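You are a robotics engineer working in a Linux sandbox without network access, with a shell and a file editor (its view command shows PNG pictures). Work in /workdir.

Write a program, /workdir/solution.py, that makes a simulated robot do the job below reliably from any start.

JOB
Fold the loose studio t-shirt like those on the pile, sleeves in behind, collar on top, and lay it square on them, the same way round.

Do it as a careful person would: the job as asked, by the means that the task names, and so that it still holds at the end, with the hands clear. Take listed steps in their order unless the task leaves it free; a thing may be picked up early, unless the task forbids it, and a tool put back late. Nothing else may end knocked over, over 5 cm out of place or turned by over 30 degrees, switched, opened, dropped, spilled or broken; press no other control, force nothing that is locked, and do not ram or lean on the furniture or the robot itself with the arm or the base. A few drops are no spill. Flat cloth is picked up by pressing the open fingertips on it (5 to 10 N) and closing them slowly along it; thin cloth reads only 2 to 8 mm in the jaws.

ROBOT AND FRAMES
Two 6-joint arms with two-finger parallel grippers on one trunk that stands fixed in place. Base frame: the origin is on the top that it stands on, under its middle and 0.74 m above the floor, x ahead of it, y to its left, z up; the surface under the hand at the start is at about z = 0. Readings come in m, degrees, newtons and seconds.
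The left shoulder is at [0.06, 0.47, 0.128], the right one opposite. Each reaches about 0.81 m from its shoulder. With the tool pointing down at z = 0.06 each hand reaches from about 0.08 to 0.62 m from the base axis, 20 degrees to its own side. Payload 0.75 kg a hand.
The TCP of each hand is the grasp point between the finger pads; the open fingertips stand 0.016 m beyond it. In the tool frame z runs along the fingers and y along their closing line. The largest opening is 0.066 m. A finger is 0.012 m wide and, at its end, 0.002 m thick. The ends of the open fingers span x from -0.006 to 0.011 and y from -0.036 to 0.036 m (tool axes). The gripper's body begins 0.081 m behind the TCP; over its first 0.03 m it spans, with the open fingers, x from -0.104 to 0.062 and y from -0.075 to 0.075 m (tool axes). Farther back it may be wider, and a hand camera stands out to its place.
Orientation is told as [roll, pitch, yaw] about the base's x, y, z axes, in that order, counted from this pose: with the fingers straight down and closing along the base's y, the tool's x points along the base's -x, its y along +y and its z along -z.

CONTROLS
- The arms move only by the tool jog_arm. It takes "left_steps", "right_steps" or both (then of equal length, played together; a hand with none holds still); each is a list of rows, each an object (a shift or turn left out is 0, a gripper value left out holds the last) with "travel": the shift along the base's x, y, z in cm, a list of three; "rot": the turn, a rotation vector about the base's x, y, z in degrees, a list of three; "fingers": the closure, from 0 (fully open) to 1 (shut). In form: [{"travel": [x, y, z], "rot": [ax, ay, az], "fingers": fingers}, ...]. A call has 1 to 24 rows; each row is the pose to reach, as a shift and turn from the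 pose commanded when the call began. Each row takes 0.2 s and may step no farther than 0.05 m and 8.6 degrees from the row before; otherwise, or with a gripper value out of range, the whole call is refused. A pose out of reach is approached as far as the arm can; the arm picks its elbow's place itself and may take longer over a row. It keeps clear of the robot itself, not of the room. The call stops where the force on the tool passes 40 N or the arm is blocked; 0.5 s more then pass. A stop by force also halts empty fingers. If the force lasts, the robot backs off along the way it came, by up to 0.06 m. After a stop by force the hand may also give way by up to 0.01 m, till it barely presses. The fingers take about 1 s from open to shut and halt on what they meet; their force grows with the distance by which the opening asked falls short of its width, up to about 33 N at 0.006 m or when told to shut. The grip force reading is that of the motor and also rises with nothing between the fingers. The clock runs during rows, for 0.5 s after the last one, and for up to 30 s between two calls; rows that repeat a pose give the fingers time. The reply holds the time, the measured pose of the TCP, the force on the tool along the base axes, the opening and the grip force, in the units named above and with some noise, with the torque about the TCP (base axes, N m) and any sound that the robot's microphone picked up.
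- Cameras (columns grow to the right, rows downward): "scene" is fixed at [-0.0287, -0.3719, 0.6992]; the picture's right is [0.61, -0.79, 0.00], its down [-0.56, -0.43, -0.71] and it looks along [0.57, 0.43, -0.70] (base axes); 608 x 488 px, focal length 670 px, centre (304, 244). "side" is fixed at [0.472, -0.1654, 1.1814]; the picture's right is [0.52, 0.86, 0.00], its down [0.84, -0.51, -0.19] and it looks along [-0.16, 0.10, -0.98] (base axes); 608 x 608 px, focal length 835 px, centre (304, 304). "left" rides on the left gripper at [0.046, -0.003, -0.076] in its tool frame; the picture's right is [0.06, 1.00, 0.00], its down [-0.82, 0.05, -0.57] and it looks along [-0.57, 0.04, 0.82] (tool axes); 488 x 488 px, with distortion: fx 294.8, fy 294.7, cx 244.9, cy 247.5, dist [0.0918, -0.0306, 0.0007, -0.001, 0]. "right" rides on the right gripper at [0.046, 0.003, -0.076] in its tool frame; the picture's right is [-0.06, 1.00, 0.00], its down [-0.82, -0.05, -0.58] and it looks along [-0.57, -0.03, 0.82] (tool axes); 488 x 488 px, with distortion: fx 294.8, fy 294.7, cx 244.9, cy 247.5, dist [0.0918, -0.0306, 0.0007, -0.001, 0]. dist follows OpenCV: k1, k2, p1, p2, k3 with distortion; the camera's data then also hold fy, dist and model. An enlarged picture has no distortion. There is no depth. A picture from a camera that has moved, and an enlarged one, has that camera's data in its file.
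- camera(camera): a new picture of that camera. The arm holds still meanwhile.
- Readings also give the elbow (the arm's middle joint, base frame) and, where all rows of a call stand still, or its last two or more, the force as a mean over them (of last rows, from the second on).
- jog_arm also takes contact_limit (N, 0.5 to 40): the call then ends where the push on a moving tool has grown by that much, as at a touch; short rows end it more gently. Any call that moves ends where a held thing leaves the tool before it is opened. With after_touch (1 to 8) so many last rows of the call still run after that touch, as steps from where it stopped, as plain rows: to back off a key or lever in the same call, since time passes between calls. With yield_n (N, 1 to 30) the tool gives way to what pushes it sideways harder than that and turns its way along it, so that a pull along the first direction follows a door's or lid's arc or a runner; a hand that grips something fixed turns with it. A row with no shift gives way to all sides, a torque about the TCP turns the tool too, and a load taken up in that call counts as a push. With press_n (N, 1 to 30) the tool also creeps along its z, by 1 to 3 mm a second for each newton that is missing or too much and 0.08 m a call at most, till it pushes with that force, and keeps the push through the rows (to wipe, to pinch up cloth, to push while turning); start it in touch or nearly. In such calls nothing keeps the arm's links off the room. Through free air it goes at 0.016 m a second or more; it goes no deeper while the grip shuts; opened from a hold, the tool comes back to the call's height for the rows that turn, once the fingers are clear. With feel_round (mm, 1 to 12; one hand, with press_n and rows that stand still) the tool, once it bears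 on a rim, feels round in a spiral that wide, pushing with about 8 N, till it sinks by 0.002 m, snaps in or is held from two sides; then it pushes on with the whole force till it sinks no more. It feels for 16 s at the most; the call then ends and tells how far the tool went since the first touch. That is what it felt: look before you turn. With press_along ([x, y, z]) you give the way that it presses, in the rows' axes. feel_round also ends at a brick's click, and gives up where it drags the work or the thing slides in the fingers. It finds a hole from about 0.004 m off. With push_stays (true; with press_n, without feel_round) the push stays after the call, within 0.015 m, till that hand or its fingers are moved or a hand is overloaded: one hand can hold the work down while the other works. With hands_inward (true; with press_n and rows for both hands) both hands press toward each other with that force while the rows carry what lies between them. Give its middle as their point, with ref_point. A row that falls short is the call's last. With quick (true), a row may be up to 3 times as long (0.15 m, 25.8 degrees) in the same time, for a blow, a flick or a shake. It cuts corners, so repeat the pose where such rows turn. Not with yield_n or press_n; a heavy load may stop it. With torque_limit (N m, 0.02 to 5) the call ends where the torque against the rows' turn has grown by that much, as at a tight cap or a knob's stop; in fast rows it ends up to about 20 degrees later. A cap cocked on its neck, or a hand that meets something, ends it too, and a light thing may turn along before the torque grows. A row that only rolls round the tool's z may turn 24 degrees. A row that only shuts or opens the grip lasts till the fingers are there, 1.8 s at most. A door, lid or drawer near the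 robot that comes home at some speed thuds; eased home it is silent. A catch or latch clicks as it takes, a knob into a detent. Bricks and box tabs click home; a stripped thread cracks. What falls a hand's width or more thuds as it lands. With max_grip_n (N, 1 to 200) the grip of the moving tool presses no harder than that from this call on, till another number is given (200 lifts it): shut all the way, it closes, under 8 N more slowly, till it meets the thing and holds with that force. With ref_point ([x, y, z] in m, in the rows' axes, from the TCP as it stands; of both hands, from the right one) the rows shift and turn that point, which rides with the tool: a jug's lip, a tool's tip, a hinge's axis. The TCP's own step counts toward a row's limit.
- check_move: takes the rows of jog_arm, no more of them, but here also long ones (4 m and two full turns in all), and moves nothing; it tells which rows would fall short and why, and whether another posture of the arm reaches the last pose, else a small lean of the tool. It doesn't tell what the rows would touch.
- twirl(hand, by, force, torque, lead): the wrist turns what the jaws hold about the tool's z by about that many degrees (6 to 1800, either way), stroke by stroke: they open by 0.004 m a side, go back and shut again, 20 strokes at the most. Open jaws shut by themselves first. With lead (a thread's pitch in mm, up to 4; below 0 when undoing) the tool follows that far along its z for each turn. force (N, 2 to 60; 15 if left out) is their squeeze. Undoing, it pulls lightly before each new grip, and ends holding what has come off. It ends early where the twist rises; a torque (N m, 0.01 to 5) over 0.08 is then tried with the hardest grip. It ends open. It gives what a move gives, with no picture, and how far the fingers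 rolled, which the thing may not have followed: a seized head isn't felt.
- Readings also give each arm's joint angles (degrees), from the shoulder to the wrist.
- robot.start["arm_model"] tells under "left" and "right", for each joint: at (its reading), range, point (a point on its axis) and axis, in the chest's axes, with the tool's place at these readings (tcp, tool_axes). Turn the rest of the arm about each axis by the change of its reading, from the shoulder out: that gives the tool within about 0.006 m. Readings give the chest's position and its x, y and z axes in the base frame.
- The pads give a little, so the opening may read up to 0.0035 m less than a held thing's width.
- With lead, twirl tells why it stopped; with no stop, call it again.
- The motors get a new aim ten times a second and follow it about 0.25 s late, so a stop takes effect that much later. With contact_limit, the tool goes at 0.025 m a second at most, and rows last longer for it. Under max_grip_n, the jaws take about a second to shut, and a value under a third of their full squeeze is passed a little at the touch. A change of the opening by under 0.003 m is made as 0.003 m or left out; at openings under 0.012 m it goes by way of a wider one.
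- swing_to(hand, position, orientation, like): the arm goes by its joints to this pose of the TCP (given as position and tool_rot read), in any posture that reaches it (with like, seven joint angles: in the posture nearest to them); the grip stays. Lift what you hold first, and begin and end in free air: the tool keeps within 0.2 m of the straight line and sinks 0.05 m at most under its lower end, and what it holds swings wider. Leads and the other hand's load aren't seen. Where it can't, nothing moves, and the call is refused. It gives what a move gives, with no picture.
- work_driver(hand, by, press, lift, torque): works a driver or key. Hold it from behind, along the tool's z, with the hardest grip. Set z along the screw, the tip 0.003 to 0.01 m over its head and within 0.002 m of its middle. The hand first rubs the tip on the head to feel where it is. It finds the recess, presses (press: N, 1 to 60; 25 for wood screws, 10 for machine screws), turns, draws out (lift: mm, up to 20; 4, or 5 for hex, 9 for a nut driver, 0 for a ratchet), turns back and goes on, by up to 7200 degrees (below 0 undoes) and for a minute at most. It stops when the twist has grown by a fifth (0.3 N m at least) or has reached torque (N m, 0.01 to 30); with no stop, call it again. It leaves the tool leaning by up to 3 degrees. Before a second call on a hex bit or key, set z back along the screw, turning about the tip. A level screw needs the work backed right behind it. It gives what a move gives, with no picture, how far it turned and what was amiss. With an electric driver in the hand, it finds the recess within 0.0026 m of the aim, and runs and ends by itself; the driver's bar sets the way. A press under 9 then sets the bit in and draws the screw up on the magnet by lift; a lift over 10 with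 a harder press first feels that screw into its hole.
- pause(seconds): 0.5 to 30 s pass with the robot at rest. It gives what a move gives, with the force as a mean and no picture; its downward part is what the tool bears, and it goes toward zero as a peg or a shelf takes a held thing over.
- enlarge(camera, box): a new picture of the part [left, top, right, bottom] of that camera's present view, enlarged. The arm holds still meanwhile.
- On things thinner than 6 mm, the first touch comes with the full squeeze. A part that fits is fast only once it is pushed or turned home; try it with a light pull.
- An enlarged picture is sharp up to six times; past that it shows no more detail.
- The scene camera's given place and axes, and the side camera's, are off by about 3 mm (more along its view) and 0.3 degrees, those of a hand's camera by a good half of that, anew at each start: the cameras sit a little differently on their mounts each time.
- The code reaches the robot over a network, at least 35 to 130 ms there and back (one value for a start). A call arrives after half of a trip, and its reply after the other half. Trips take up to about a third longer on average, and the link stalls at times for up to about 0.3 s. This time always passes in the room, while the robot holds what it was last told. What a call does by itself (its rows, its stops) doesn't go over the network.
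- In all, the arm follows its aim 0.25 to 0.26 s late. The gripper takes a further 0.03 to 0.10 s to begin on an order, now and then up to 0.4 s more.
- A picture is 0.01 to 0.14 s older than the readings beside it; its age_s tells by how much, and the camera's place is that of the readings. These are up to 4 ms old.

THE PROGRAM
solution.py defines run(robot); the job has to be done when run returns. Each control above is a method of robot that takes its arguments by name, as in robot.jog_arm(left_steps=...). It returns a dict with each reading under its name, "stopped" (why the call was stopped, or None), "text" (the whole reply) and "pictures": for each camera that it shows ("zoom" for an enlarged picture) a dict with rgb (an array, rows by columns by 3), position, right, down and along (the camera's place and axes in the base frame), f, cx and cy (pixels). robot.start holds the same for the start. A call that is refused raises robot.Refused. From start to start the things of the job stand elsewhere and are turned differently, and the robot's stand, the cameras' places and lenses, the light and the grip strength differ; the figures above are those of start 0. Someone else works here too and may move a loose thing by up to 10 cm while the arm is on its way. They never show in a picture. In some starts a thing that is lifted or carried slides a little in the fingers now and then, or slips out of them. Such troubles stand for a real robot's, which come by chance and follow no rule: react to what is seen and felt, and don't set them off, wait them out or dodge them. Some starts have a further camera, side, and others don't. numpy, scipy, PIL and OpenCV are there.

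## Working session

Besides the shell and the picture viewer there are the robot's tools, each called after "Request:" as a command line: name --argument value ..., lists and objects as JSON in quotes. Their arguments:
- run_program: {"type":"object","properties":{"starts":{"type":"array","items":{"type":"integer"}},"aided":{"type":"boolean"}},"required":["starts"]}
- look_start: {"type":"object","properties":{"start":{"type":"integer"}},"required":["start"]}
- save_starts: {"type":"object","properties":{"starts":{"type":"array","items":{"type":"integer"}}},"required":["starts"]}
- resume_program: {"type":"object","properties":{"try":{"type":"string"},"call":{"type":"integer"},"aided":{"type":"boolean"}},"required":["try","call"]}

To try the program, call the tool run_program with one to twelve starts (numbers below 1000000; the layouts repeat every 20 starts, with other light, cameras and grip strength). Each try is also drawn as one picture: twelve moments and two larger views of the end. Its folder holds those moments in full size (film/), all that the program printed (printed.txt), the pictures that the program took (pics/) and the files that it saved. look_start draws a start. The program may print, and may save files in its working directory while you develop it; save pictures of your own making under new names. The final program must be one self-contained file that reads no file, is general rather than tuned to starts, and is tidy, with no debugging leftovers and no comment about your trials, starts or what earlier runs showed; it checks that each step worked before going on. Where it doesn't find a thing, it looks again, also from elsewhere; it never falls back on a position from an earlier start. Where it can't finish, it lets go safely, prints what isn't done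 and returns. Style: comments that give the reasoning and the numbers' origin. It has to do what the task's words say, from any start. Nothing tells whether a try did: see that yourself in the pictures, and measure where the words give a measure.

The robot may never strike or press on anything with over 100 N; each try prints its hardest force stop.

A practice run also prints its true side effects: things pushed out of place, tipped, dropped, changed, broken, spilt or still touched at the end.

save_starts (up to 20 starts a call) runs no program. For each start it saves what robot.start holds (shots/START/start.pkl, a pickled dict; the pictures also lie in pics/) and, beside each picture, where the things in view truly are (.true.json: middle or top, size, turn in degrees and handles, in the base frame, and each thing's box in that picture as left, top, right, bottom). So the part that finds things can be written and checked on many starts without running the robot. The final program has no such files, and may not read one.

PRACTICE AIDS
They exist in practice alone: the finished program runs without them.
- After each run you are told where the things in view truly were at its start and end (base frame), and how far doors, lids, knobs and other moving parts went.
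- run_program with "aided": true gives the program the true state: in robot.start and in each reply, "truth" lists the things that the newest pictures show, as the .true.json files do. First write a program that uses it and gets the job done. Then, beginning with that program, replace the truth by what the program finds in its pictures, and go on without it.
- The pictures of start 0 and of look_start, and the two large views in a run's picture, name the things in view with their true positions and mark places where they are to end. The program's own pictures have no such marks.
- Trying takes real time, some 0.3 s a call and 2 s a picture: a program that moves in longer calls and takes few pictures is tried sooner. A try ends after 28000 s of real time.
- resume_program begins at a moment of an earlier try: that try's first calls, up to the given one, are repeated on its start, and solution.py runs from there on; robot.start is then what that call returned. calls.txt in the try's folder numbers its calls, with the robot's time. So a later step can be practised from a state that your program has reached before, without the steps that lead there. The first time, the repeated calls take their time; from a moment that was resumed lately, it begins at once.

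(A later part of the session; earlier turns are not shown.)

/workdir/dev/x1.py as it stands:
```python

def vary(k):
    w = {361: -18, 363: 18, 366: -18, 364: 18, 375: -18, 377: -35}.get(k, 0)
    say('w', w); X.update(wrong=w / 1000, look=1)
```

```bash
cd /workdir/dev; wc -l m1.py p1.py j1.py dbg1.py x1.py fake2.py; cat j1.py
```

```text
  298 m1.py
  242 p1.py
  324 j1.py
   63 dbg1.py
    4 x1.py
   54 fake2.py
  985 total

# ----------------------------------------------------------------- the job

ANY_HEADING = range(-180, 180, 10)
ATTEMPTS = 4

# The folds are laid where both arms reach the whole length of the shirt, well short of the pile.
STRIP_PLACE = np.array([0.335, -0.075, 0.0])
PACKET_PLACE = np.array([0.335, -0.05, 0.0])
PARK = {'left': (np.array([0.32, 0.24, 0.22]), tool(-45)), 'right': (np.array([0.3, -0.33, 0.22]), tool(40))}
LEFT_ZONES = [np.array([x, y, 0.0]) for x, y in ((0.28, 0.24), (0.42, 0.24), (0.2, 0.2), (0.35, 0.4))]

PINS = {'left': (-0.1835, 0.075), 'right': (0.1585, 0.068)}
PIN_GAP = 0.042
SWING = {
    'left': [(0.018, 0.297), (-0.062, 0.217), (-0.117, 0.162), (-0.152, 0.127), (-0.119, 0.122),
             (-0.073, 0.097), (-0.037, 0.072), (0.003, 0.05), (0.039, 0.034), (0.07, 0.016)],
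    'right': [(0.018, 0.297), (-0.062, 0.217), (-0.107, 0.172), (-0.132, 0.147), (-0.099, 0.143),
              (-0.058, 0.121), (-0.022, 0.102), (0.013, 0.072), (0.044, 0.042), (0.07, 0.016)]}
X = dict(narrow=np.array([0.008, 0.014]), low=1, wrong=0, over=0.104, bias=2.5, ztop=0.215)
INSET = 0.029
GATHER = 0.022


def edge_at(piece, outline, ahead, side):
    """How far to the left (side 1) or right (-1) of its middle the edge of piece runs, so far ahead."""
    near = (np.abs(outline[:, 0] - ahead) < 0.025) & (np.abs(outline[:, 1] - side * piece.width / 2) < 0.03)
    return np.median(outline[near, 1]) if near.any() else side * piece.width / 2


def shifted(way, shift):
    return {h: (tip + shift, rot) for h, (tip, rot) in way.items()}


class Job:
    def __init__(self, robot):
        self.hands = Hands(robot)
        self.eyes = Eyes(robot, self.hands)
        self.pile = None
        self.fold = None        # the partly folded shirt, as last seen or laid
        self.span = None        # the widest measure of the folded shirt
        self.taken = {}         # where the hands that are at the cloth took it

    # ---- looking

    def watch(self, hand, target, distance):
        """A view of target from that hand, the other one being parked."""
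        way = {**PARK, hand: self.hands.arm[hand].lookout(target, distance)}
        self.hands.move(way, step=0.045, gap=OPEN)
        return self.eyes.look(hand)

    def find_shirt(self):
        """The flat shirt. The fixed cameras place it; the first time, its outline also sets all cameras right."""
        eyes = self.eyes
        for attempt in range(ATTEMPTS):
            left = self.watch('left', STRIP_PLACE + [0.04 * attempt, 0, 0], 0.48)
            fixed = eyes.look(*eyes.fixed)
            known = [self.pile] if self.pile else []
            shirt = eyes.find(FLAT, fixed, ANY_HEADING, known) or eyes.find(FLAT, left, ANY_HEADING, known)
            if shirt is None:
                continue
            right = self.watch('right', shirt.centre, 0.5)
            views = left + right + fixed + eyes.look('left')
            if not known:
                for view in left + right:
                    eyes.aim(view, shirt)
            shirt, = eyes.fit(views, [shirt], known, cameras=() if known else list(eyes.spread))
            piles = [p for p in [eyes.search(PILE, views, ANY_HEADING, [shirt])] if p]
            if min(eyes.agreement(v, shirt, piles) for v in (left, right, views)) > 0.7:
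                return shirt
        raise Trouble('no shirt was found lying flat')

    def find_pile(self, shirt):
        """Look down on the pile; the print lies at the end away from the collar."""
        eyes = self.eyes
        targets = ([self.pile.centre] if self.pile else []) + LEFT_ZONES
        for _ in range(2 * len(LEFT_ZONES)):
            if not targets:
                break
            target = targets.pop(0)
            views = self.watch('left', target + PILE_TOP * UP, 0.38)
            pile = eyes.find(PILE, views, ANY_HEADING, [shirt])
            if pile is None:
                continue
            dots = eyes.printed(views, pile)
            if np.linalg.norm(pile.centre - target) > 0.04:
                targets.insert(0, pile.centre)
            elif dots is not None:
                # The bright dots lie mostly to one side: 25 degrees off the shirt's length.
                quarters = np.round(wrap(heading_of(-dots) - 25 - pile.heading) / 90)
                pile = Piece(PILE, [*pile.centre[:2], wrap(pile.heading + 90 * quarters), *PILE.size])
                self.pile, = eyes.fit(views, [pile], [shirt])
                if eyes.agreement(views, self.pile, [shirt]) > 0.75:
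                    return
        raise Trouble('the pile was not found')

    def find_fold(self, distance):
        """The partly folded shirt and its outline. Finding it in its new shape shows that the fold worked."""
        laid = self.fold
        for attempt in range(ATTEMPTS):
            target = self.fold.centre
            views = self.watch('left' if attempt == 2 else 'right', target, distance)
            piece = self.eyes.find(laid.shape, views, laid.heading + np.arange(-40, 41, 10), [self.pile])
            if piece and self.eyes.agreement(views, piece, [self.pile]) > 0.5:
                self.fold = piece
                if np.linalg.norm(piece.centre - target) < 0.05:
                    return piece, self.eyes.outline(views, piece, [self.pile])
        raise Trouble('the shirt was not found in the shape that the last fold should have left')

    # ---- taking and letting go

    def take(self, grips, gap, least, pieces=()):
        """Pinch the cloth at grips and lift it a little, unless one of the pieces has been moved meanwhile.

        A pinch thinner than least has missed layers. Gives where the fingertips took the cloth.
        """
        hands = self.hands
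        hands.move(shifted(grips, 0.075 * UP), step=0.04, gap=gap)
        views = self.eyes.look(*self.eyes.fixed) if pieces else []
        for piece in pieces:
            if self.eyes.agreement(views, piece, [p for p in (*pieces, self.pile) if p is not piece], unseen=1) < 0.45:
                hands.move(shifted(grips, 0.16 * UP))
                raise Again('something was moved')
        self.taken = grips
        if hands.pinch(grips, gap) < least:
            raise Again('the pinch was too thin')
        self.taken = {h: (np.r_[hands.tip(h)[0][:2], tip[2]], rot) for h, (tip, rot) in grips.items()}
        hands.holding = set(grips)
        hands.move(shifted(self.taken, 0.04 * UP))
        if min(hands.width(h) for h in grips) < 0.7 * least:
            raise Again('layers slipped out of the pinch')
        return {h: tip for h, (tip, _) in self.taken.items()}

    def let_go(self, gap, *ways):
        """Open the hands that are at the cloth and take them away through ways."""
        self.hands.holding = set()
        self.hands.fingers(self.taken, gap)
        self.taken = {}
        for way in ways:
            self.hands.move(way, step=0.04, free=way is ways[-1])

    def put_back(self):
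        """Break off: lay down what is still held where it was taken, and lift the hands clear."""
        hands, taken = self.hands, self.taken
        if taken:
            lifted, hands.holding = hands.holding, set()
            if lifted and any(hands.width(h) > EMPTY for h in taken):
                hands.move(shifted(taken, 0.04 * UP), shifted(taken, 0.008 * UP), free=False)
            self.let_go(0.05, shifted({h: hands.tip(h) for h in taken}, 0.12 * UP))

    # ---- the steps

    def slants(self, shirt):
        return {h: self.hands.arm[h].grip(shirt.at(*PINS[h], 0.002), shirt.heading) for h in HANDS}

    def bring_nearer(self, shirt):
        """Draw the flat shirt toward the left arm by its left sleeve and hem, if the pile leaves room."""
        hands = self.hands
        tips = {'left': shirt.at(0.095, 0.185, 0.002), 'right': shirt.at(-0.175, 0.12, 0.002)}
        shift = 0.06 * axes(heading_of(hands.arm['left'].shoulder - tips['right']))[0]
        if self.pile.distance(np.array([shirt.at(0.1, 0.238), shirt.at(0.018, 0.187)]) + shift).min() < 0.025:
            return
        grips = {h: (tip, tool(*hands.arm[h].grip(tip, shirt.heading))) for h, tip in tips.items()}
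        hands.move(shifted(grips, 0.18 * UP), step=0.045)
        self.take(grips, 0.036, 0.002, [shirt])
        end = shifted(self.taken, shift)
        hands.move(shifted(end, 0.04 * UP), shifted(end, 0.006 * UP), free=False)
        self.let_go(0.04, shifted(end, 0.12 * UP))

    def fold_sides(self, attempt):
        hands = self.hands
        shirt = self.find_shirt()
        self.find_pile(shirt)
        if abs(self.slants(shirt)['left'][0] - shirt.heading) > 20:
            self.bring_nearer(shirt)
            shirt = self.find_shirt()
        slants = self.slants(shirt)
        inward = {h: SIDE[h] * PIN_GAP / 4 * abs(np.sin(np.radians(slants[h][0] - shirt.heading))) for h in HANDS}
        grips = {h: (shirt.at(*PINS[h], 0.002) + inward[h] * shirt.along, tool(*slants[h])) for h in HANDS}
        hands.move({h: (p + 0.18 * UP - 0.04 * (h == 'right') * shirt.across, r) for h, (p, r) in grips.items()},
                   step=0.045)
        taken = self.take(grips, PIN_GAP + 0.004 * attempt, 0.0024, [shirt])
        pins = {h: shirt.local(taken[h])[0] + inward[h] - SIDE[h] * 0.002 for h in HANDS}

        def held(places, share=1.0):
            centre = shirt.centre + share * (STRIP_PLACE - shirt.centre)
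            along, across = axes((1 - share) * shirt.heading)
            way = {}
            for h, (side, z) in zip(HANDS, places):
                heading, lean = slants[h][0] - share * shirt.heading, slants[h][1]
                rot = tool(heading, lean)
                if h == 'left':
                    rot = turn(-18 * share * along) @ tool(heading, lean * (1 - share))
                way[h] = (centre + pins[h] * along + side * across + z * UP, rot)
            return way
        hands.move(*[held([(PINS[h][1] + share * (0.095 - PINS[h][1]), z) for h in HANDS], share) for share, z in
                     ((0.3, 0.142), (0.6, 0.222), (0.85, 0.292), (1, 0.35))], step=0.04)
        hands.fingers(HANDS, None, None, None)
        n = X['narrow']
        less = [(0, 0), (0, 0), (0.5, 0.5), (1, 1), (1.15, 0.85), (1.35, 0.65), (1.5, 0.5), (1.7, 0.3), (1.85, 0.15), (2, 0)]
        taut = 0.035 * np.array([1, 0.6, 0.25] + [0] * 7)
        low = X['low'] * np.array([0, 0, 0, 0, 0, 0.012, 0.024, 0.017, 0.008, 0])
        swing = [held(np.array(places) - np.outer(n, d) + [1.5 * np.mean(n) + t, 0] - [[0, l], [0, 0]])
                 for places, d, t, l in zip(zip(*SWING.values()), less, taut, low)]
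        hands.move(*swing[:4])
        hands.move(*swing[4:-1])
        hands.move(swing[-1], free=False)
        self.let_go(0.03, held([(0.088, 0.047), (0.08, 0.047)]), held([(0.1, 0.112), (0.085, 0.112)]))
        self.fold = Piece(STRIP, [*STRIP_PLACE[:2], 0, *STRIP.size])

    def fold_in_half(self, attempt):
        hands = self.hands
        strip, outline = self.find_fold(0.48)
        shift, inset, least = [(0, 0.021, 0.005), (-0.008, 0.026, 0.0044), (0.008, 0.018, 0.003), (0, 0.024, 0.003)][attempt]
        ahead = strip.length / 2 - 0.191 + shift
        grips = {h: (strip.at(ahead, edge_at(strip, outline, ahead, SIDE[h]) - SIDE[h] * inset, 0.006),
                     tool(strip.heading - 90 * SIDE[h], 33)) for h in HANDS}
        hands.move({h: (strip.at(ahead, SIDE[h] * 0.19, 0.16), grips[h][1]) for h in HANDS}, step=0.045)
        taken = self.take(grips, 0.06, least, [strip])
        middle = (taken['left'] + taken['right']) / 2 * [1, 1, 0]
        reach = np.linalg.norm(taken['left'] - taken['right']) / 2
        heading = np.clip(self.pile.heading, -10, 20)

        def held(ahead, z, roll=0, share=1.0, out=0.003):
            yaw = share * (heading - strip.heading)
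            along, across = axes(strip.heading + yaw)
            centre = middle + share * (PACKET_PLACE - middle) + ahead * along + z * UP
            return {h: (centre + SIDE[h] * (reach + out) * across, turn(-roll * across) @ turn(yaw * UP) @ grips[h][1])
                    for h in HANDS}
        hands.move(held(0.07, 0.14, share=0.5), held(0.2, X['ztop']))
        hands.move(held(0.11, 0.19), held(0.035, 0.14, 6), held(-0.01, 0.085, 12), held(-0.06, 0.042, 12),
                   step=0.049, free=False)
        self.let_go(0.03, held(-0.11, 0.047, 12), held(-0.11, 0.087, 12, out=0.017), held(-0.11, 0.152, 12, out=0.1))
        self.fold = Piece(PACKET, [*PACKET_PLACE[:2], heading, *PACKET.size])

    def lay_on_pile(self, attempt):
        hands = self.hands
        packet, outline = self.find_fold(0.4)
        self.span = np.ptp(outline[:, 1])
        self.find_pile(packet)
        pile = self.pile
        slant = 0.7 * np.clip(wrap(heading_of(pile.centre - packet.centre) - heading_of(pile.across)), -20, 45)
        ahead = 0.002 - (packet.width / 2 - INSET) * np.tan(np.radians(slant))
        aside = edge_at(packet, outline, ahead, 1) - INSET
        tip, rot = packet.at(ahead, aside, 0.006), turn(-5 * packet.along) @ tool(packet.heading)
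        hands.move({'left': (tip + 0.18 * UP, rot)}, step=0.045)
        self.take({'left': (tip, rot)}, OPEN, 0.005 - 0.0007 * attempt, [packet, pile])
        onward = axes(pile.heading + slant + X['bias'])[1]
        end = pile.at(ahead + 0.004, aside - GATHER + X['wrong'])

        def held(short, z):
            return {'left': (end - short * onward + z * UP, turn((pile.heading - packet.heading) * UP) @ rot)}
        try:
            hands.move(held(0.2, 0.075), held(0.13, 0.098), held(0.07, 0.11), held(0.03, 0.11), held(0.005, 0.085),
                       held(0, 0.06), step=0.04, free=False)
        except Again:
            if pile.distance(hands.tip('left')[0][None])[0] > -0.04:
                raise
        self.let_go(0.05, held(-0.02, 0.07), held(-0.02, 0.12))

    def stack_outline(self):
        """The outline of the pile with the shirt on it, from the pile's middle."""
        stack = Piece(STACK, self.pile.values)
        for distance in (0.43, 0.36, 0.5):
            views = self.watch('left', stack.at(0, 0, PILE_TOP), distance)
            outline = self.eyes.outline(views, stack, rim=0.15)
            if len(outline) > 30:
                return outline
        raise Trouble('the pile was lost from sight')

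    def centre_on_pile(self, attempt):
        hands, pile = self.hands, self.pile
        outline = self.stack_outline()
        ahead, farthest = outline[np.abs(outline[:, 1]).argmax()]
        side = -np.sign(farthest)
        other = (side * outline[:, 1]).max()
        other = other if other > 0.097 else self.span - abs(farthest)
        shift = (abs(farthest) - other) / 2
        if abs(farthest) < X['over'] or shift < 0.008:
            return
        tip = pile.at(np.clip(ahead / 2, -0.03, 0.03), side * (other - 0.008 - INSET), PILE_TOP + 0.006)
        grip = {'left': (tip, turn(-5 * side * pile.along) @ tool(*hands.arm['left'].grip(tip, pile.heading)))}
        hands.move(shifted(grip, 0.14 * UP), step=0.045)
        self.take(grip, OPEN, 0.003)
        end = shifted(grip, side * (shift - GATHER) * pile.across)
        hands.move(shifted(end, (0.03 + 0.4 * shift) * UP), shifted(end, 0.013 * UP), free=False)
        end = shifted(end, side * 0.02 * pile.across)
        self.let_go(0.05, shifted(end, 0.023 * UP), shifted(end, 0.08 * UP))

    def smooth(self, attempt):
        pile = self.pile
        if X.get('look'): self.stack_outline()
        rot = tool(*self.hands.arm['left'].grip(pile.at(0, 0, PILE_TOP), pile.heading))
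        spots = [(0.04, 0.04), (-0.01, 0.04), (-0.06, 0.04), (-0.06, -0.04), (-0.01, -0.04), (0.04, -0.04)]
        ways = [{'left': (pile.at(*spot, PILE_TOP + z), rot)} for spot in spots for z in (0.06, 0.012, 0.012, 0.06)]
        self.hands.move(shifted(ways[0], 0.04 * UP), step=0.045, gap=0.05)
        self.hands.move(*ways, step=0.025)

    def do(self):
        for step in (self.fold_sides, self.fold_in_half, self.lay_on_pile, self.centre_on_pile, self.smooth):
            for attempt in range(ATTEMPTS):
                try:
                    step(attempt)
                    break
                except Again as reason:
                    if attempt == ATTEMPTS - 1:
                        raise
                    print('Trying again:', reason)
                    self.put_back()
        beyond = (np.abs(self.stack_outline()).max(0) - [0.0995, 0.09]).max()
        if beyond > 0.025:
            raise Trouble(f'the shirt lies {100 * beyond:.1f} cm over the edge of the pile')


def run(robot):
    job = Job(robot)
    try:
        job.do()
    except (Trouble, robot.Refused) as trouble:
        print('Not done:', trouble)
        try:
            job.put_back()
        except (Trouble, robot.Refused):
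            job.hands.fingers(HANDS, OPEN)
```

```bash
cd /workdir/dev; cat m1.py
```

```text
import cv2
import numpy as np
from scipy import ndimage, optimize
from scipy.spatial.transform import Rotation

HANDS = ('left', 'right')
SIDE = {'left': 1, 'right': -1}
UP = np.array([0.0, 0.0, 1.0])


class Trouble(Exception):
    """A step went wrong; the text says how."""


class Again(Trouble):
    """A step went wrong in a way that another attempt may mend."""


# ---------------------------------------------------------------- geometry


def unit(a):
    return a / np.linalg.norm(a)


def axes(heading):
    """Level unit vectors along a heading (degrees from base x) and to its left."""
    c, s = np.cos(np.radians(heading)), np.sin(np.radians(heading))
    return np.array([c, s, 0.0]), np.array([-s, c, 0.0])


def heading_of(a):
    return np.degrees(np.arctan2(a[1], a[0]))


def wrap(angle):
    return (angle + 180) % 360 - 180


def turn(vector):
    """Rotation matrix of a rotation vector in degrees."""
    return cv2.Rodrigues(np.radians(np.asarray(vector, float)))[0]


def turn_between(a, b):
    """Rotation vector (degrees, base axes) that takes orientation a to b."""
    return Rotation.from_matrix(b @ a.T).as_rotvec(degrees=True)


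FINGERS_DOWN = np.diag([-1.0, 1.0, -1.0])


def tool(heading, lean=0.0):
    """Tool that closes across the heading, its fingers leaning along it."""
    return turn(-lean * axes(heading)[1]) @ turn(heading * UP) @ FINGERS_DOWN


def between(start, goal, step):
    """Even steps from start to goal ({hand: (position, rot)}), none over step (m) or a row's turn."""
    spins = {h: turn_between(start[h][1], goal[h][1]) for h in goal}
    count = max(max(np.linalg.norm(goal[h][0] - start[h][0]) / step, np.linalg.norm(spins[h]) / 8.3) for h in goal)
    count = max(1, int(np.ceil(count)))
    for k in np.arange(1, count + 1) / count:
        yield {h: (start[h][0] + k * (goal[h][0] - start[h][0]), turn(k * spins[h]) @ start[h][1]) for h in goal}


# -------------------------------------------------------------------- arms

TIP = 0.016        # fingertips beyond the TCP
OPEN = 0.066       # widest opening
EMPTY = 0.0012     # jaws that read less hold no cloth


class Arm:
    """Kinematics of one arm, and where its soft joints come to rest."""

    # Measured on this type of arm: a joint trails its command by so many degrees in the direction of
    # travel (friction), and sags by so many degrees for each metre of the levers named in trail().
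    FRICTION = np.array([0.14, 1.07, 0.32, 0.2, 0.1, 0.0])
    SAG = (-5.2, 6.6, -1.2, 4.3)

    def __init__(self, model, chest):
        self.joints = [j for j, a in enumerate(model['axis']) if np.any(a)]
        self.zero = np.array(model['at'])[self.joints]
        self.axis = [unit(np.array(model['axis'][j])) for j in self.joints]
        self.point = np.array(model['point'])[self.joints] + chest
        self.tcp = np.array(model['tcp']) + chest
        self.axes = np.array(model['tool_axes']).T
        self.shoulder, elbow, wrist = self.point[[1, 2, 4]]
        self.upper, self.fore, self.hand = (
            np.linalg.norm(d) for d in (elbow - self.shoulder, wrist - elbow, self.tcp - wrist))

    def chain(self, q):
        """TCP, tool axes and the joints' points and axes at joint angles q."""
        rot, shift, points, dirs = np.eye(3), np.zeros(3), [], []
        for axis, point, angle in zip(self.axis, self.point, q - self.zero):
            points.append(rot @ point + shift)
            dirs.append(rot @ axis)
            step = turn(axis * angle)
            shift, rot = rot @ (point - step @ point) + shift, rot @ step
        return rot @ self.tcp + shift, rot @ self.axes, np.array(points), np.array(dirs)

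    def misread(self, q, bias):
        """(spin, shift) that take places on the hand as read to the true ones, the joints being off by bias."""
        read, true = self.chain(q), self.chain(q + bias)
        spin = true[1] @ read[1].T
        return spin, true[0] - spin @ read[0]

    def follow(self, q, tcp, rot):
        """Joint angles for a pose near that of q (damped Newton steps)."""
        for _ in range(3):
            p, r, points, dirs = self.chain(q)
            jac = np.hstack([np.cross(dirs, p - points), dirs]).T
            miss = np.r_[tcp - p, np.radians(turn_between(r, rot))]
            q = q + np.degrees(np.linalg.solve(jac.T @ jac + 1e-4 * np.eye(6), jac.T @ miss))
        return q

    def trail(self, q, drift):
        """Command minus resting place of the TCP; drift is each joint's last direction (-1 to 1)."""
        p, _, points, dirs = self.chain(q)

        def lever(joint, load):
            return np.cross(load - points[joint], UP) @ dirs[joint]
        angles = self.FRICTION * drift
        angles[1] += self.SAG[0] * lever(1, points[2]) + self.SAG[1] * lever(1, points[4])
        angles[2] += self.SAG[2] * lever(2, points[4])
        angles[4] += self.SAG[3] * lever(4, p)
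        return np.radians(angles) @ np.cross(dirs, p - points)

    def slack(self, tip, rot):
        """How far (about m) a fingertip pose lies inside the comfortable reach; below 0 it is outside."""
        wrist = tip - (TIP + self.hand) * rot[:, 2] - self.shoulder
        dist, out = np.linalg.norm(wrist), np.hypot(*wrist[:2])
        spare = self.upper + self.fore - 0.026 - dist      # keep the elbow off its stretched pose
        if spare < -0.02 or dist < 0.1:
            return min(spare, dist - 0.2)
        rise = np.arctan2(wrist[2], out) + np.arccos(
            (self.upper ** 2 + dist ** 2 - self.fore ** 2) / (2 * self.upper * dist))
        elbow = self.upper * np.r_[np.cos(rise) * wrist[:2] / out, np.sin(rise)]
        bend = np.degrees(np.arccos(np.clip(unit(wrist - elbow) @ rot[:, 2], -1, 1)))
        # The wrist bends to 126 degrees and the upper arm sinks to about 10 above level. It must not
        # lean back past upright either: a wall may stand right behind the shoulder.
        return min(spare, (115 - bend) * 0.003, (np.degrees(rise) - 13) * 0.005, (92 - np.degrees(rise)) * 0.004)

    def eased(self, tip, rot):
        """rot, leaned from or toward the shoulder as little as the reach needs."""
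        across = axes(heading_of(tip - self.shoulder))[1]
        tries = []
        for lean in sorted(range(-40, 71, 2), key=abs):
            tries.append(turn(-lean * across) @ rot)
            if self.slack(tip, tries[-1]) >= 0:
                return tries[-1]
        return max(tries, key=lambda r: self.slack(tip, r))

    def grip(self, tip, heading):
        """(heading, lean) of a tool in reach of tip whose fingertips both meet the top, near (heading, 0)."""
        def cost(choice):
            rot = tool(*choice)
            slack = min(self.slack(tip + z * UP, rot) for z in (0, 0.03))
            wrist = tip - (TIP + self.hand) * rot[:, 2]
            cramped = max(0, 0.17 - np.hypot(*wrist[:2]))       # by the trunk
            sprawl = max(0, choice[1] - 32)                     # the forearm would come near the other hand
            return 2 * abs(choice[0] - heading) + abs(choice[1]) + 20 * sprawl + 1e4 * max(0, -slack) + 1e3 * cramped
        return min(((heading + s, l) for s in range(-60, 61, 5) for l in range(-12, 45, 4)), key=cost)

    def lookout(self, target, distance):
        """Fingertip pose from which the hand's camera sees target, as nearly from above as can be."""
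        def pose(choice):
            heading = heading_of(target - self.shoulder) + choice[0]
            rot = tool(heading, choice[1])
            # The part of the picture that the fingers leave free lies about 16 degrees ahead of them.
            sight = turn(-16 * axes(heading)[1]) @ rot[:, 2]
            return target - distance * sight - rot @ [0.046, 0, -0.076 - TIP], rot

        def cost(choice):
            tip, rot = pose(choice)
            trunk = min(np.hypot(*p[:2]) for p in (tip, tip + rot @ [0.06, 0, -0.12]))
            cramped = max(0, 0.005 - self.slack(tip, rot)) + max(0, 0.17 - trunk)
            return abs(choice[1] + 16) + 0.1 * abs(choice[0]) + 1e4 * cramped
        swings = np.sign(self.shoulder[1]) * np.arange(-30, 91, 15)      # toward the working heading, straight ahead
        return pose(min(((s, l) for s in swings for l in range(-25, 41, 5)), key=cost))


class Hands:
    """Moves the fingertips through given poses, making up for the joints' softness and bias."""

    def __init__(self, robot):
        self.robot, self.reading = robot, robot.start
        chest = np.array(robot.start['chest position'])
        self.arm = {h: Arm(robot.start['arm_model'][h], chest) for h in HANDS}
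        self.bias = {h: np.zeros(6) for h in HANDS}        # true minus read joint angles
        self.sent = {h: self.read(h) for h in HANDS}       # the commanded pose
        self.drift = {h: np.zeros(6) for h in HANDS}
        self.offset = {}                                   # what Arm.trail leaves unexplained
        self.holding = set()
        self.learn(HANDS)

    def read(self, hand):
        rot = Rotation.from_euler('xyz', self.reading[hand + '_tool_rot'], degrees=True).as_matrix()
        return np.array(self.reading[hand + '_position'], float), rot @ FINGERS_DOWN

    def angles(self, hand):
        return np.array(self.reading[hand + '_joint angles'], float)[self.arm[hand].joints]

    def width(self, hand):
        return self.reading[hand + '_grip_width']

    def pose(self, hand):
        """True place of the TCP, and the tool's axes as commanded."""
        spin, shift = self.arm[hand].misread(self.angles(hand), self.bias[hand])
        return spin @ self.read(hand)[0] + shift, spin @ self.sent[hand][1]

    def tip(self, hand):
        tcp, rot = self.pose(hand)
        return tcp + TIP * rot[:, 2], rot

    def learn(self, hands):
        for h in hands:
            self.offset[h] = self.sent[h][0] - self.read(h)[0] - self.arm[h].trail(self.angles(h), self.drift[h])

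    def send(self, rows, **options):
        """Run rows, each {hand: (tcp, rot, opening or None)} as read. Gives how many of them ran."""
        hands = list(rows[0])
        for first in range(0, len(rows), 24):
            part = rows[first:first + 24]
            steps = {h + '_steps': [
                {'travel': ((p - self.sent[h][0]) * 100).tolist(), 'rot': turn_between(self.sent[h][1], r).tolist(),
                 **({} if gap is None else {'fingers': float(np.clip(1 - gap / OPEN, 0, 1))})}
                for p, r, gap in (row[h] for row in part)] for h in hands}
            self.reading = self.robot.jog_arm(**steps, **options)
            if self.reading['stopped'] or 'out of reach' in self.reading['text']:
                for h in hands:
                    self.sent[h], self.offset[h] = self.read(h), np.zeros(3)
                return first + int(np.argmin(
                    [sum(np.linalg.norm(row[h][0] - self.sent[h][0]) for h in hands) for row in part]))
            self.sent.update({h: part[-1][h][:2] for h in hands})
        return len(rows)

    def plan(self, ways, step, gap):
        """Rows through ways, and for each row the number of the way that it leads to."""
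        now = {h: self.tip(h) for h in ways[0]}
        q = {h: self.arm[h].follow(self.angles(h), *self.pose(h)) for h in now}
        last = {h: self.sent[h] for h in now}
        rows, leads_to = [], []
        for number, way in enumerate(ways):
            goal = {h: (tip, self.arm[h].eased(tip, rot)) for h, (tip, rot) in way.items()}
            for poses in between(now, goal, step):
                aim = {}
                for h, (tip, rot) in poses.items():
                    arm = self.arm[h]
                    r = arm.eased(tip, rot)
                    p = tip - TIP * r[:, 2]
                    before, q[h] = q[h], arm.follow(q[h], p, r)
                    self.drift[h] = np.clip(self.drift[h] + (q[h] - before) / 0.3, -1, 1)
                    spin, shift = arm.misread(q[h] - self.bias[h], self.bias[h])
                    aim[h] = (spin.T @ (p - shift) + arm.trail(q[h], self.drift[h]) + self.offset[h], spin.T @ r)
                for row in between(last, aim, 0.049):
                    rows.append({h: (*row[h], gap) for h in row})
                    leads_to.append(number)
                last = aim
            now = goal
        return rows, leads_to

    def move(self, *ways, step=0.03, gap=None, free=True):
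        """Go through ways, each {hand: (fingertip, rot)}, in rows of about step (m).

        free says that the hands end in free air, so that their miss can be learned from.
        """
        for _ in range(3):
            rows, leads_to = self.plan(ways, step, gap)
            ran = self.send(rows)
            for h in self.holding:
                if self.width(h) < EMPTY:
                    raise Again(f'the cloth slipped from the {h} hand')
            if ran == len(rows):
                if free:
                    self.learn(ways[0])
                return
            if 'force' in (self.reading['stopped'] or ''):
                raise Trouble('a hand met something')
            ways = ways[leads_to[ran]:]
            if len(ways) == 1 and all(np.linalg.norm(self.tip(h)[0] - p) < 0.012 for h, (p, _) in ways[0].items()):
                return
        raise Trouble('a pose is out of reach')

    def fingers(self, hands, *gaps, **options):
        self.send([{h: (*self.sent[h], gap) for h in hands} for gap in gaps], **options)

    def pinch(self, grips, gap):
        """From above grips, press the open fingertips on the cloth and close them along it."""
        self.move({h: (p + 0.04 * UP, r) for h, (p, r) in grips.items()}, step=0.04, gap=gap)
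        self.move({h: (p + 0.012 * UP, r) for h, (p, r) in grips.items()}, free=False)
        press = dict(press_n=8, press_along=[0, 0, -1])
        self.fingers(grips, *[gap] * 5, **press)
        self.fingers(grips, *np.arange(gap - 0.006, 0.012, -0.006), 0, **press)
        self.fingers(grips, 0)
        self.learn(grips)
        return min(self.width(h) for h in grips)
```

```bash
cd /workdir/dev; cat p1.py
```

```text
# ---------------------------------------------------------------- pictures


class Shape:
    """Outline of a garment, symmetric about its length.

    half: its left half as (along, across) in mm about its middle, the collar ahead;
    levels: heights (m) at which its edge runs; give: share by which its size may differ.
    """

    def __init__(self, half, levels, give):
        corners = np.vstack([half, (np.array(half) * [1, -1])[::-1]])
        self.size, self.levels, self.give = np.ptp(corners, axis=0) / 1000, levels, give
        mask = np.zeros((1000, 1000), np.uint8)
        cv2.fillPoly(mask, [np.round((corners[:, ::-1] + 500) * 16).astype(np.int32)], 1, shift=4)
        depth = ndimage.distance_transform_edt
        self.field = np.where(mask, 1 - depth(mask), depth(1 - mask)) / 1000


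# Measured in pictures from above. The strip is the flat shirt with its sides folded away.
COLLAR = [(187.5, 63.5), (199.5, 50), (191.5, 39.5), (185.5, 14.5), (185.5, 0)]
FLAT = Shape([(-199.5, 0), (-199.5, 150), (30.5, 151), (32.5, 155), (18.5, 187), (99.5, 238), (113.5, 221.5),
              (154.5, 144.5)] + COLLAR, [0.002], 0.003)
STRIP = Shape([(-199.5, 0), (-199.5, 83), (178, 83)] + COLLAR, [0.003, 0.012], 0.1)
FOLDED = [(-93, 0), (-91, 60), (-83, 80), (-70, 83), (64, 87), (76, 78), (93, 50), (91, 0)]
PACKET = Shape(FOLDED, [0.007, 0.02], 0.15)
PILE = Shape(FOLDED, [0.008, 0.02, 0.032], 0.01)
PILE_TOP = 0.041   # two shirts of 0.02 m
STACK = Shape(FOLDED, PILE.levels + [PILE_TOP + z for z in PACKET.levels], 0.01)


class Piece:
    """A shape laid on the top: its middle, the heading of its collar, and its size."""

    def __init__(self, shape, values):
        self.shape, self.values = shape, np.array(values, float)
        x, y, self.heading, self.length, self.width = values
        self.centre = np.array([x, y, 0.0])
        self.along, self.across = axes(self.heading)

    def at(self, along, across, z=0.0):
        return self.centre + along * self.along + across * self.across + z * UP

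    def local(self, points):
        return (points - self.centre) @ np.array([self.along, self.across]).T

    def distance(self, points):
        """Of points from the outline; above 0 outside."""
        cells = self.local(points) * self.shape.size / [self.length, self.width] * 1000 + 500
        return ndimage.map_coordinates(self.shape.field, cells.T, order=1, mode='nearest')

    def passing(self, place, rays):
        """How far outside the piece rays from place pass."""
        return np.min([self.distance(meet(place, rays, z)) for z in self.shape.levels], 0)


def meet(place, rays, z):
    """Where rays from place meet the level z."""
    return place + rays * ((z - place[2]) / np.minimum(rays[:, 2:], -0.01))


class View:
    """One picture: what is cloth in it, and rays (camera axes) to the cloth's edge and to its printed dots."""

    def __init__(self, camera, picture, angles):
        self.camera, self.angles = camera, angles
        self.place = np.array(picture['position'], float)
        self.axes = np.array([picture[k] for k in ('right', 'down', 'along')], float).T
        self.lens = np.array([[picture['f'], 0, picture['cx'] - 0.5],
                              [0, picture.get('fy', picture['f']), picture['cy'] - 0.5], [0, 0, 1]])
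        self.dist = np.array(picture.get('dist', np.zeros(5)), float)
        smooth = cv2.GaussianBlur(picture['rgb'].astype(np.float32), (0, 0), 1.0)
        # White balance on the brightest third of the picture that is not cloth: the top and the walls.
        light = np.where(smooth[..., 2] > 1.35 * smooth[..., 0], 0, smooth.sum(2))
        colour = smooth / np.median(smooth[light >= np.percentile(light[light > 0], 60)], axis=0)
        red, blue = colour[..., 0], colour[..., 2]
        # Relative to that white the cloth has red 0.4 and blue 0.85; the robot stays under 0.4 in all.
        cloth = (blue - red > 0.16) & (blue > 1.35 * red)
        dark = (colour.max(2) < 0.42) & (blue - red < 0.1)
        hidden = ndimage.binary_dilation(dark, np.ones((9, 9)), border_value=1)
        patches = cv2.findContours(cloth.astype(np.uint8), cv2.RETR_EXTERNAL, cv2.CHAIN_APPROX_NONE)[0]
        patches = [c for c in patches if cv2.contourArea(c) > 150]
        filled = cv2.drawContours(np.zeros(cloth.shape, np.uint8), patches, -1, 1, -1)
        self.evidence = np.where(hidden, 0, 2.0 * filled - 1)      # 1 cloth, -1 bare, 0 not seen
        edge = np.vstack([np.zeros((0, 2), int)] + [c[::6, 0] for c in patches])
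        self.edge = self.rays(edge[~hidden[edge[:, 1], edge[:, 0]]])
        self.dots = self.rays(np.argwhere((filled > 0) & ~hidden & (red > blue) & (red > 0.5))[:, ::-1])

    def rays(self, pixels):
        flat = cv2.undistortPoints(pixels[:, None].astype(float), self.lens, self.dist)[:, 0] if len(pixels) else pixels
        return np.c_[flat, np.ones(len(flat))]

    def sample(self, points):
        """The evidence at points given in the camera's axes."""
        ahead = points[:, 2] > 0.7 * np.hypot(points[:, 0], points[:, 1])    # the lens model holds no wider
        values = np.zeros(len(points))
        if ahead.any():
            pixels = cv2.projectPoints(points[ahead], np.zeros(3), np.zeros(3), self.lens, self.dist)[0][:, 0]
            values[ahead] = ndimage.map_coordinates(self.evidence, pixels.T[::-1], order=0)
        return values


def grid(x_range, y_range, cell):
    x, y = np.meshgrid(np.arange(*x_range, cell), np.arange(*y_range, cell), indexing='ij')
    return np.stack([x, y, 0 * x], -1)


class Eyes:
    """Finds garments in pictures, and from the flat shirt's outline how far off the cameras are."""

    # Spread of a camera's errors: turn (degrees) and shift (m) on its mount, then the joints' bias.
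    FIXED = np.array([0.3] * 3 + [0.003] * 3)
    CARRIED = np.array([0.2] * 3 + [0.002] * 3 + [1.2, 1.2, 2.0, 3.5, 2.5, 3.5])
    PLAY = 0.4     # degrees by which a hand's camera differs from one posture to the next

    def __init__(self, robot, hands):
        self.robot, self.hands = robot, hands
        self.spread = {c: self.CARRIED if c in HANDS else self.FIXED for c in robot.start['pictures']}
        self.error = {c: 0 * s for c, s in self.spread.items()}
        self.fixed = [c for c in self.spread if c not in HANDS]
        self.rest = {h: hands.angles(h) for h in HANDS}

    def view(self, camera, reply):
        return View(camera, reply['pictures'][camera], self.hands.angles(camera) if camera in HANDS else None)

    def look(self, *cameras):
        return [self.view(c, self.robot.camera(camera=c)) for c in cameras]

    def stand(self, view, error=None):
        """True place and axes of a view's camera."""
        error = self.error[view.camera] if error is None else error
        place, frame = view.place + view.axes @ error[3:6], view.axes @ turn(error[:3])
        if view.camera in HANDS:
            spin, shift = self.hands.arm[view.camera].misread(view.angles, error[6:])
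            place, frame = spin @ place + shift, spin @ frame
        return place, frame

    def misses(self, view, pieces, error=None):
        """For each of the pieces, how far outside it the edge seen in a view runs."""
        place, frame = self.stand(view, error)
        return np.array([p.passing(place, view.edge @ frame.T) for p in pieces])

    def search(self, shape, views, headings, others=()):
        """The place that suits shape best anywhere on the top, or None if none shows a quarter of it."""
        cell, reach = 0.006, shape.size.max() * 0.6 + 0.03
        top = grid((-0.3, 1.0), (-0.8, 0.8), cell)
        points = top.reshape(-1, 3)
        seen = np.zeros(len(points))
        for view in views:
            place, frame = self.stand(view)
            seen += view.sample((points + shape.levels[-1] * UP - place) @ frame)
        for other in others:
            seen[other.distance(points) < 0.01] = 0
        seen = np.sign(seen).reshape(top.shape[:2]).astype(np.float32)
        patch = grid((-reach, reach), (-reach, reach), cell)
        best, found = 0.25, None
        for heading in headings:
            # Cloth counts for it inside the outline, and against it in a rim of 0.025 m around.
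            d = Piece(shape, [0, 0, heading, *shape.size]).distance(patch.reshape(-1, 3)).reshape(patch.shape[:2])
            weights = ((d < 0) * 1.0 - ((d >= 0) & (d < 0.025))).astype(np.float32)
            scores = cv2.matchTemplate(seen, weights, cv2.TM_CCORR) / np.abs(weights).sum()
            if scores.max() > best:
                corner = top[np.unravel_index(scores.argmax(), scores.shape)]
                best, found = scores.max(), Piece(shape, [*(corner[:2] + reach), heading, *shape.size])
        return found

    def fit(self, views, pieces, others=(), cameras=(), doubt=(0.05, 0.05, 20)):
        """pieces, moved so that they give the edges seen; the cameras named are set right too.

        Edges nearer to one of the others are left out. doubt is how far off the pieces' x, y and heading may be.
        """
        own = [self.misses(v, [*pieces, *others]).argmin(0) < len(pieces) for v in views]
        spread = [np.r_[doubt, p.shape.give * p.shape.size] for p in pieces]
        spread += [self.spread[c] for c in cameras]
        spread += [np.full(2, self.PLAY if v.camera in HANDS else 0) for v in views]
        cuts = np.cumsum([len(s) for s in spread])

        def unpack(x):
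            parts = iter(np.split(x * np.concatenate(spread), cuts))
            moved = [Piece(p.shape, p.values + next(parts)) for p in pieces]
            errors = {**self.error, **{c: next(parts) for c in cameras}}
            return moved, errors, [np.r_[errors[v.camera][:2] + next(parts), errors[v.camera][2:]] for v in views]

        def residuals(x, scale):
            moved, errors, per_view = unpack(x)
            d = np.concatenate([self.misses(v, moved, e).min(0)[mine] for v, e, mine in zip(views, per_view, own)])
            # The joints' biases largely cancel at the TCP, which is off by some 0.005 m only.
            tips = [self.hands.arm[h].chain(q + errors[h][6:])[0] - self.hands.arm[h].chain(q)[0]
                    for h, q in self.rest.items() if h in cameras]
            # An edge is good to about 0.003 m; what lies much farther off than scale is something else.
            return np.r_[d / np.sqrt(1 + (d / scale) ** 2) / 0.003, np.ravel(tips) / 0.005, x]
        x = np.concatenate([np.zeros(5 * len(pieces))] + [self.error[c] / self.spread[c] for c in cameras]
                           + [np.zeros(2 * len(views))])
        for scale in (0.03, 0.008):
            # The unknowns are shifted from zero so that the solver's relative steps have a useful size.
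            x = optimize.least_squares(lambda y: residuals(y - 100, scale), x + 100, diff_step=1e-4,
                                       ftol=1e-4, max_nfev=30).x - 100
        pieces, self.error, _ = unpack(x)
        self.hands.bias = {h: self.error[h][6:] for h in HANDS}
        return pieces

    def printed(self, views, piece):
        """Middle of the printed dots on piece, from its own middle (base axes), or None if none show."""
        points = []
        for view in views:
            place, frame = self.stand(view)
            points.append(meet(place, view.dots @ frame.T, piece.shape.levels[-1]))
        points = np.vstack(points)
        points = points[piece.distance(points) < 0]
        return points.mean(0) - piece.centre if len(points) > 10 else None

    def outline(self, views, piece, others=(), rim=0.06):
        """The edge seen within rim of piece, as (along, across) from its middle."""
        points = []
        for view in views:
            place, frame = self.stand(view)
            d = self.misses(view, [piece, *others])
            rays = view.edge[(d.argmin(0) == 0) & (d[0] < rim)] @ frame.T
            # A ray grazes the piece at the level where it comes nearest to it.
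            spots = np.array([meet(place, rays, z) for z in piece.shape.levels])
            points.append(spots[np.argmin([piece.distance(s) for s in spots], 0), np.arange(len(rays))])
        return piece.local(np.vstack(points))

    def aim(self, view, piece):
        """First guess at a wrist's bias: the one that lays the view's outline best on piece."""
        def cost(error):
            return np.minimum(np.abs(self.misses(view, [piece], error)), 0.04).sum()
        steps = range(-8, 9, 2)
        self.error[view.camera] = min((np.r_[np.zeros(9), a, b, c] for a in steps for b in steps for c in (-5, 0, 5)),
                                      key=cost)

    def agreement(self, views, piece, others=(), unseen=0):
        """Share of the outline seen around piece that runs within 0.012 m of it; unseen if too little shows."""
        d = np.hstack([self.misses(v, [piece, *others]) for v in views])
        own = d[0][(d.argmin(0) == 0) & (d[0] < 0.1)]
        return np.mean(np.abs(own) < 0.012) if len(own) > 15 else unseen

    def find(self, shape, views, headings, others=()):
        piece = self.search(shape, views, headings, others)
        return piece and self.fit(views, [piece], others)[0]
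```

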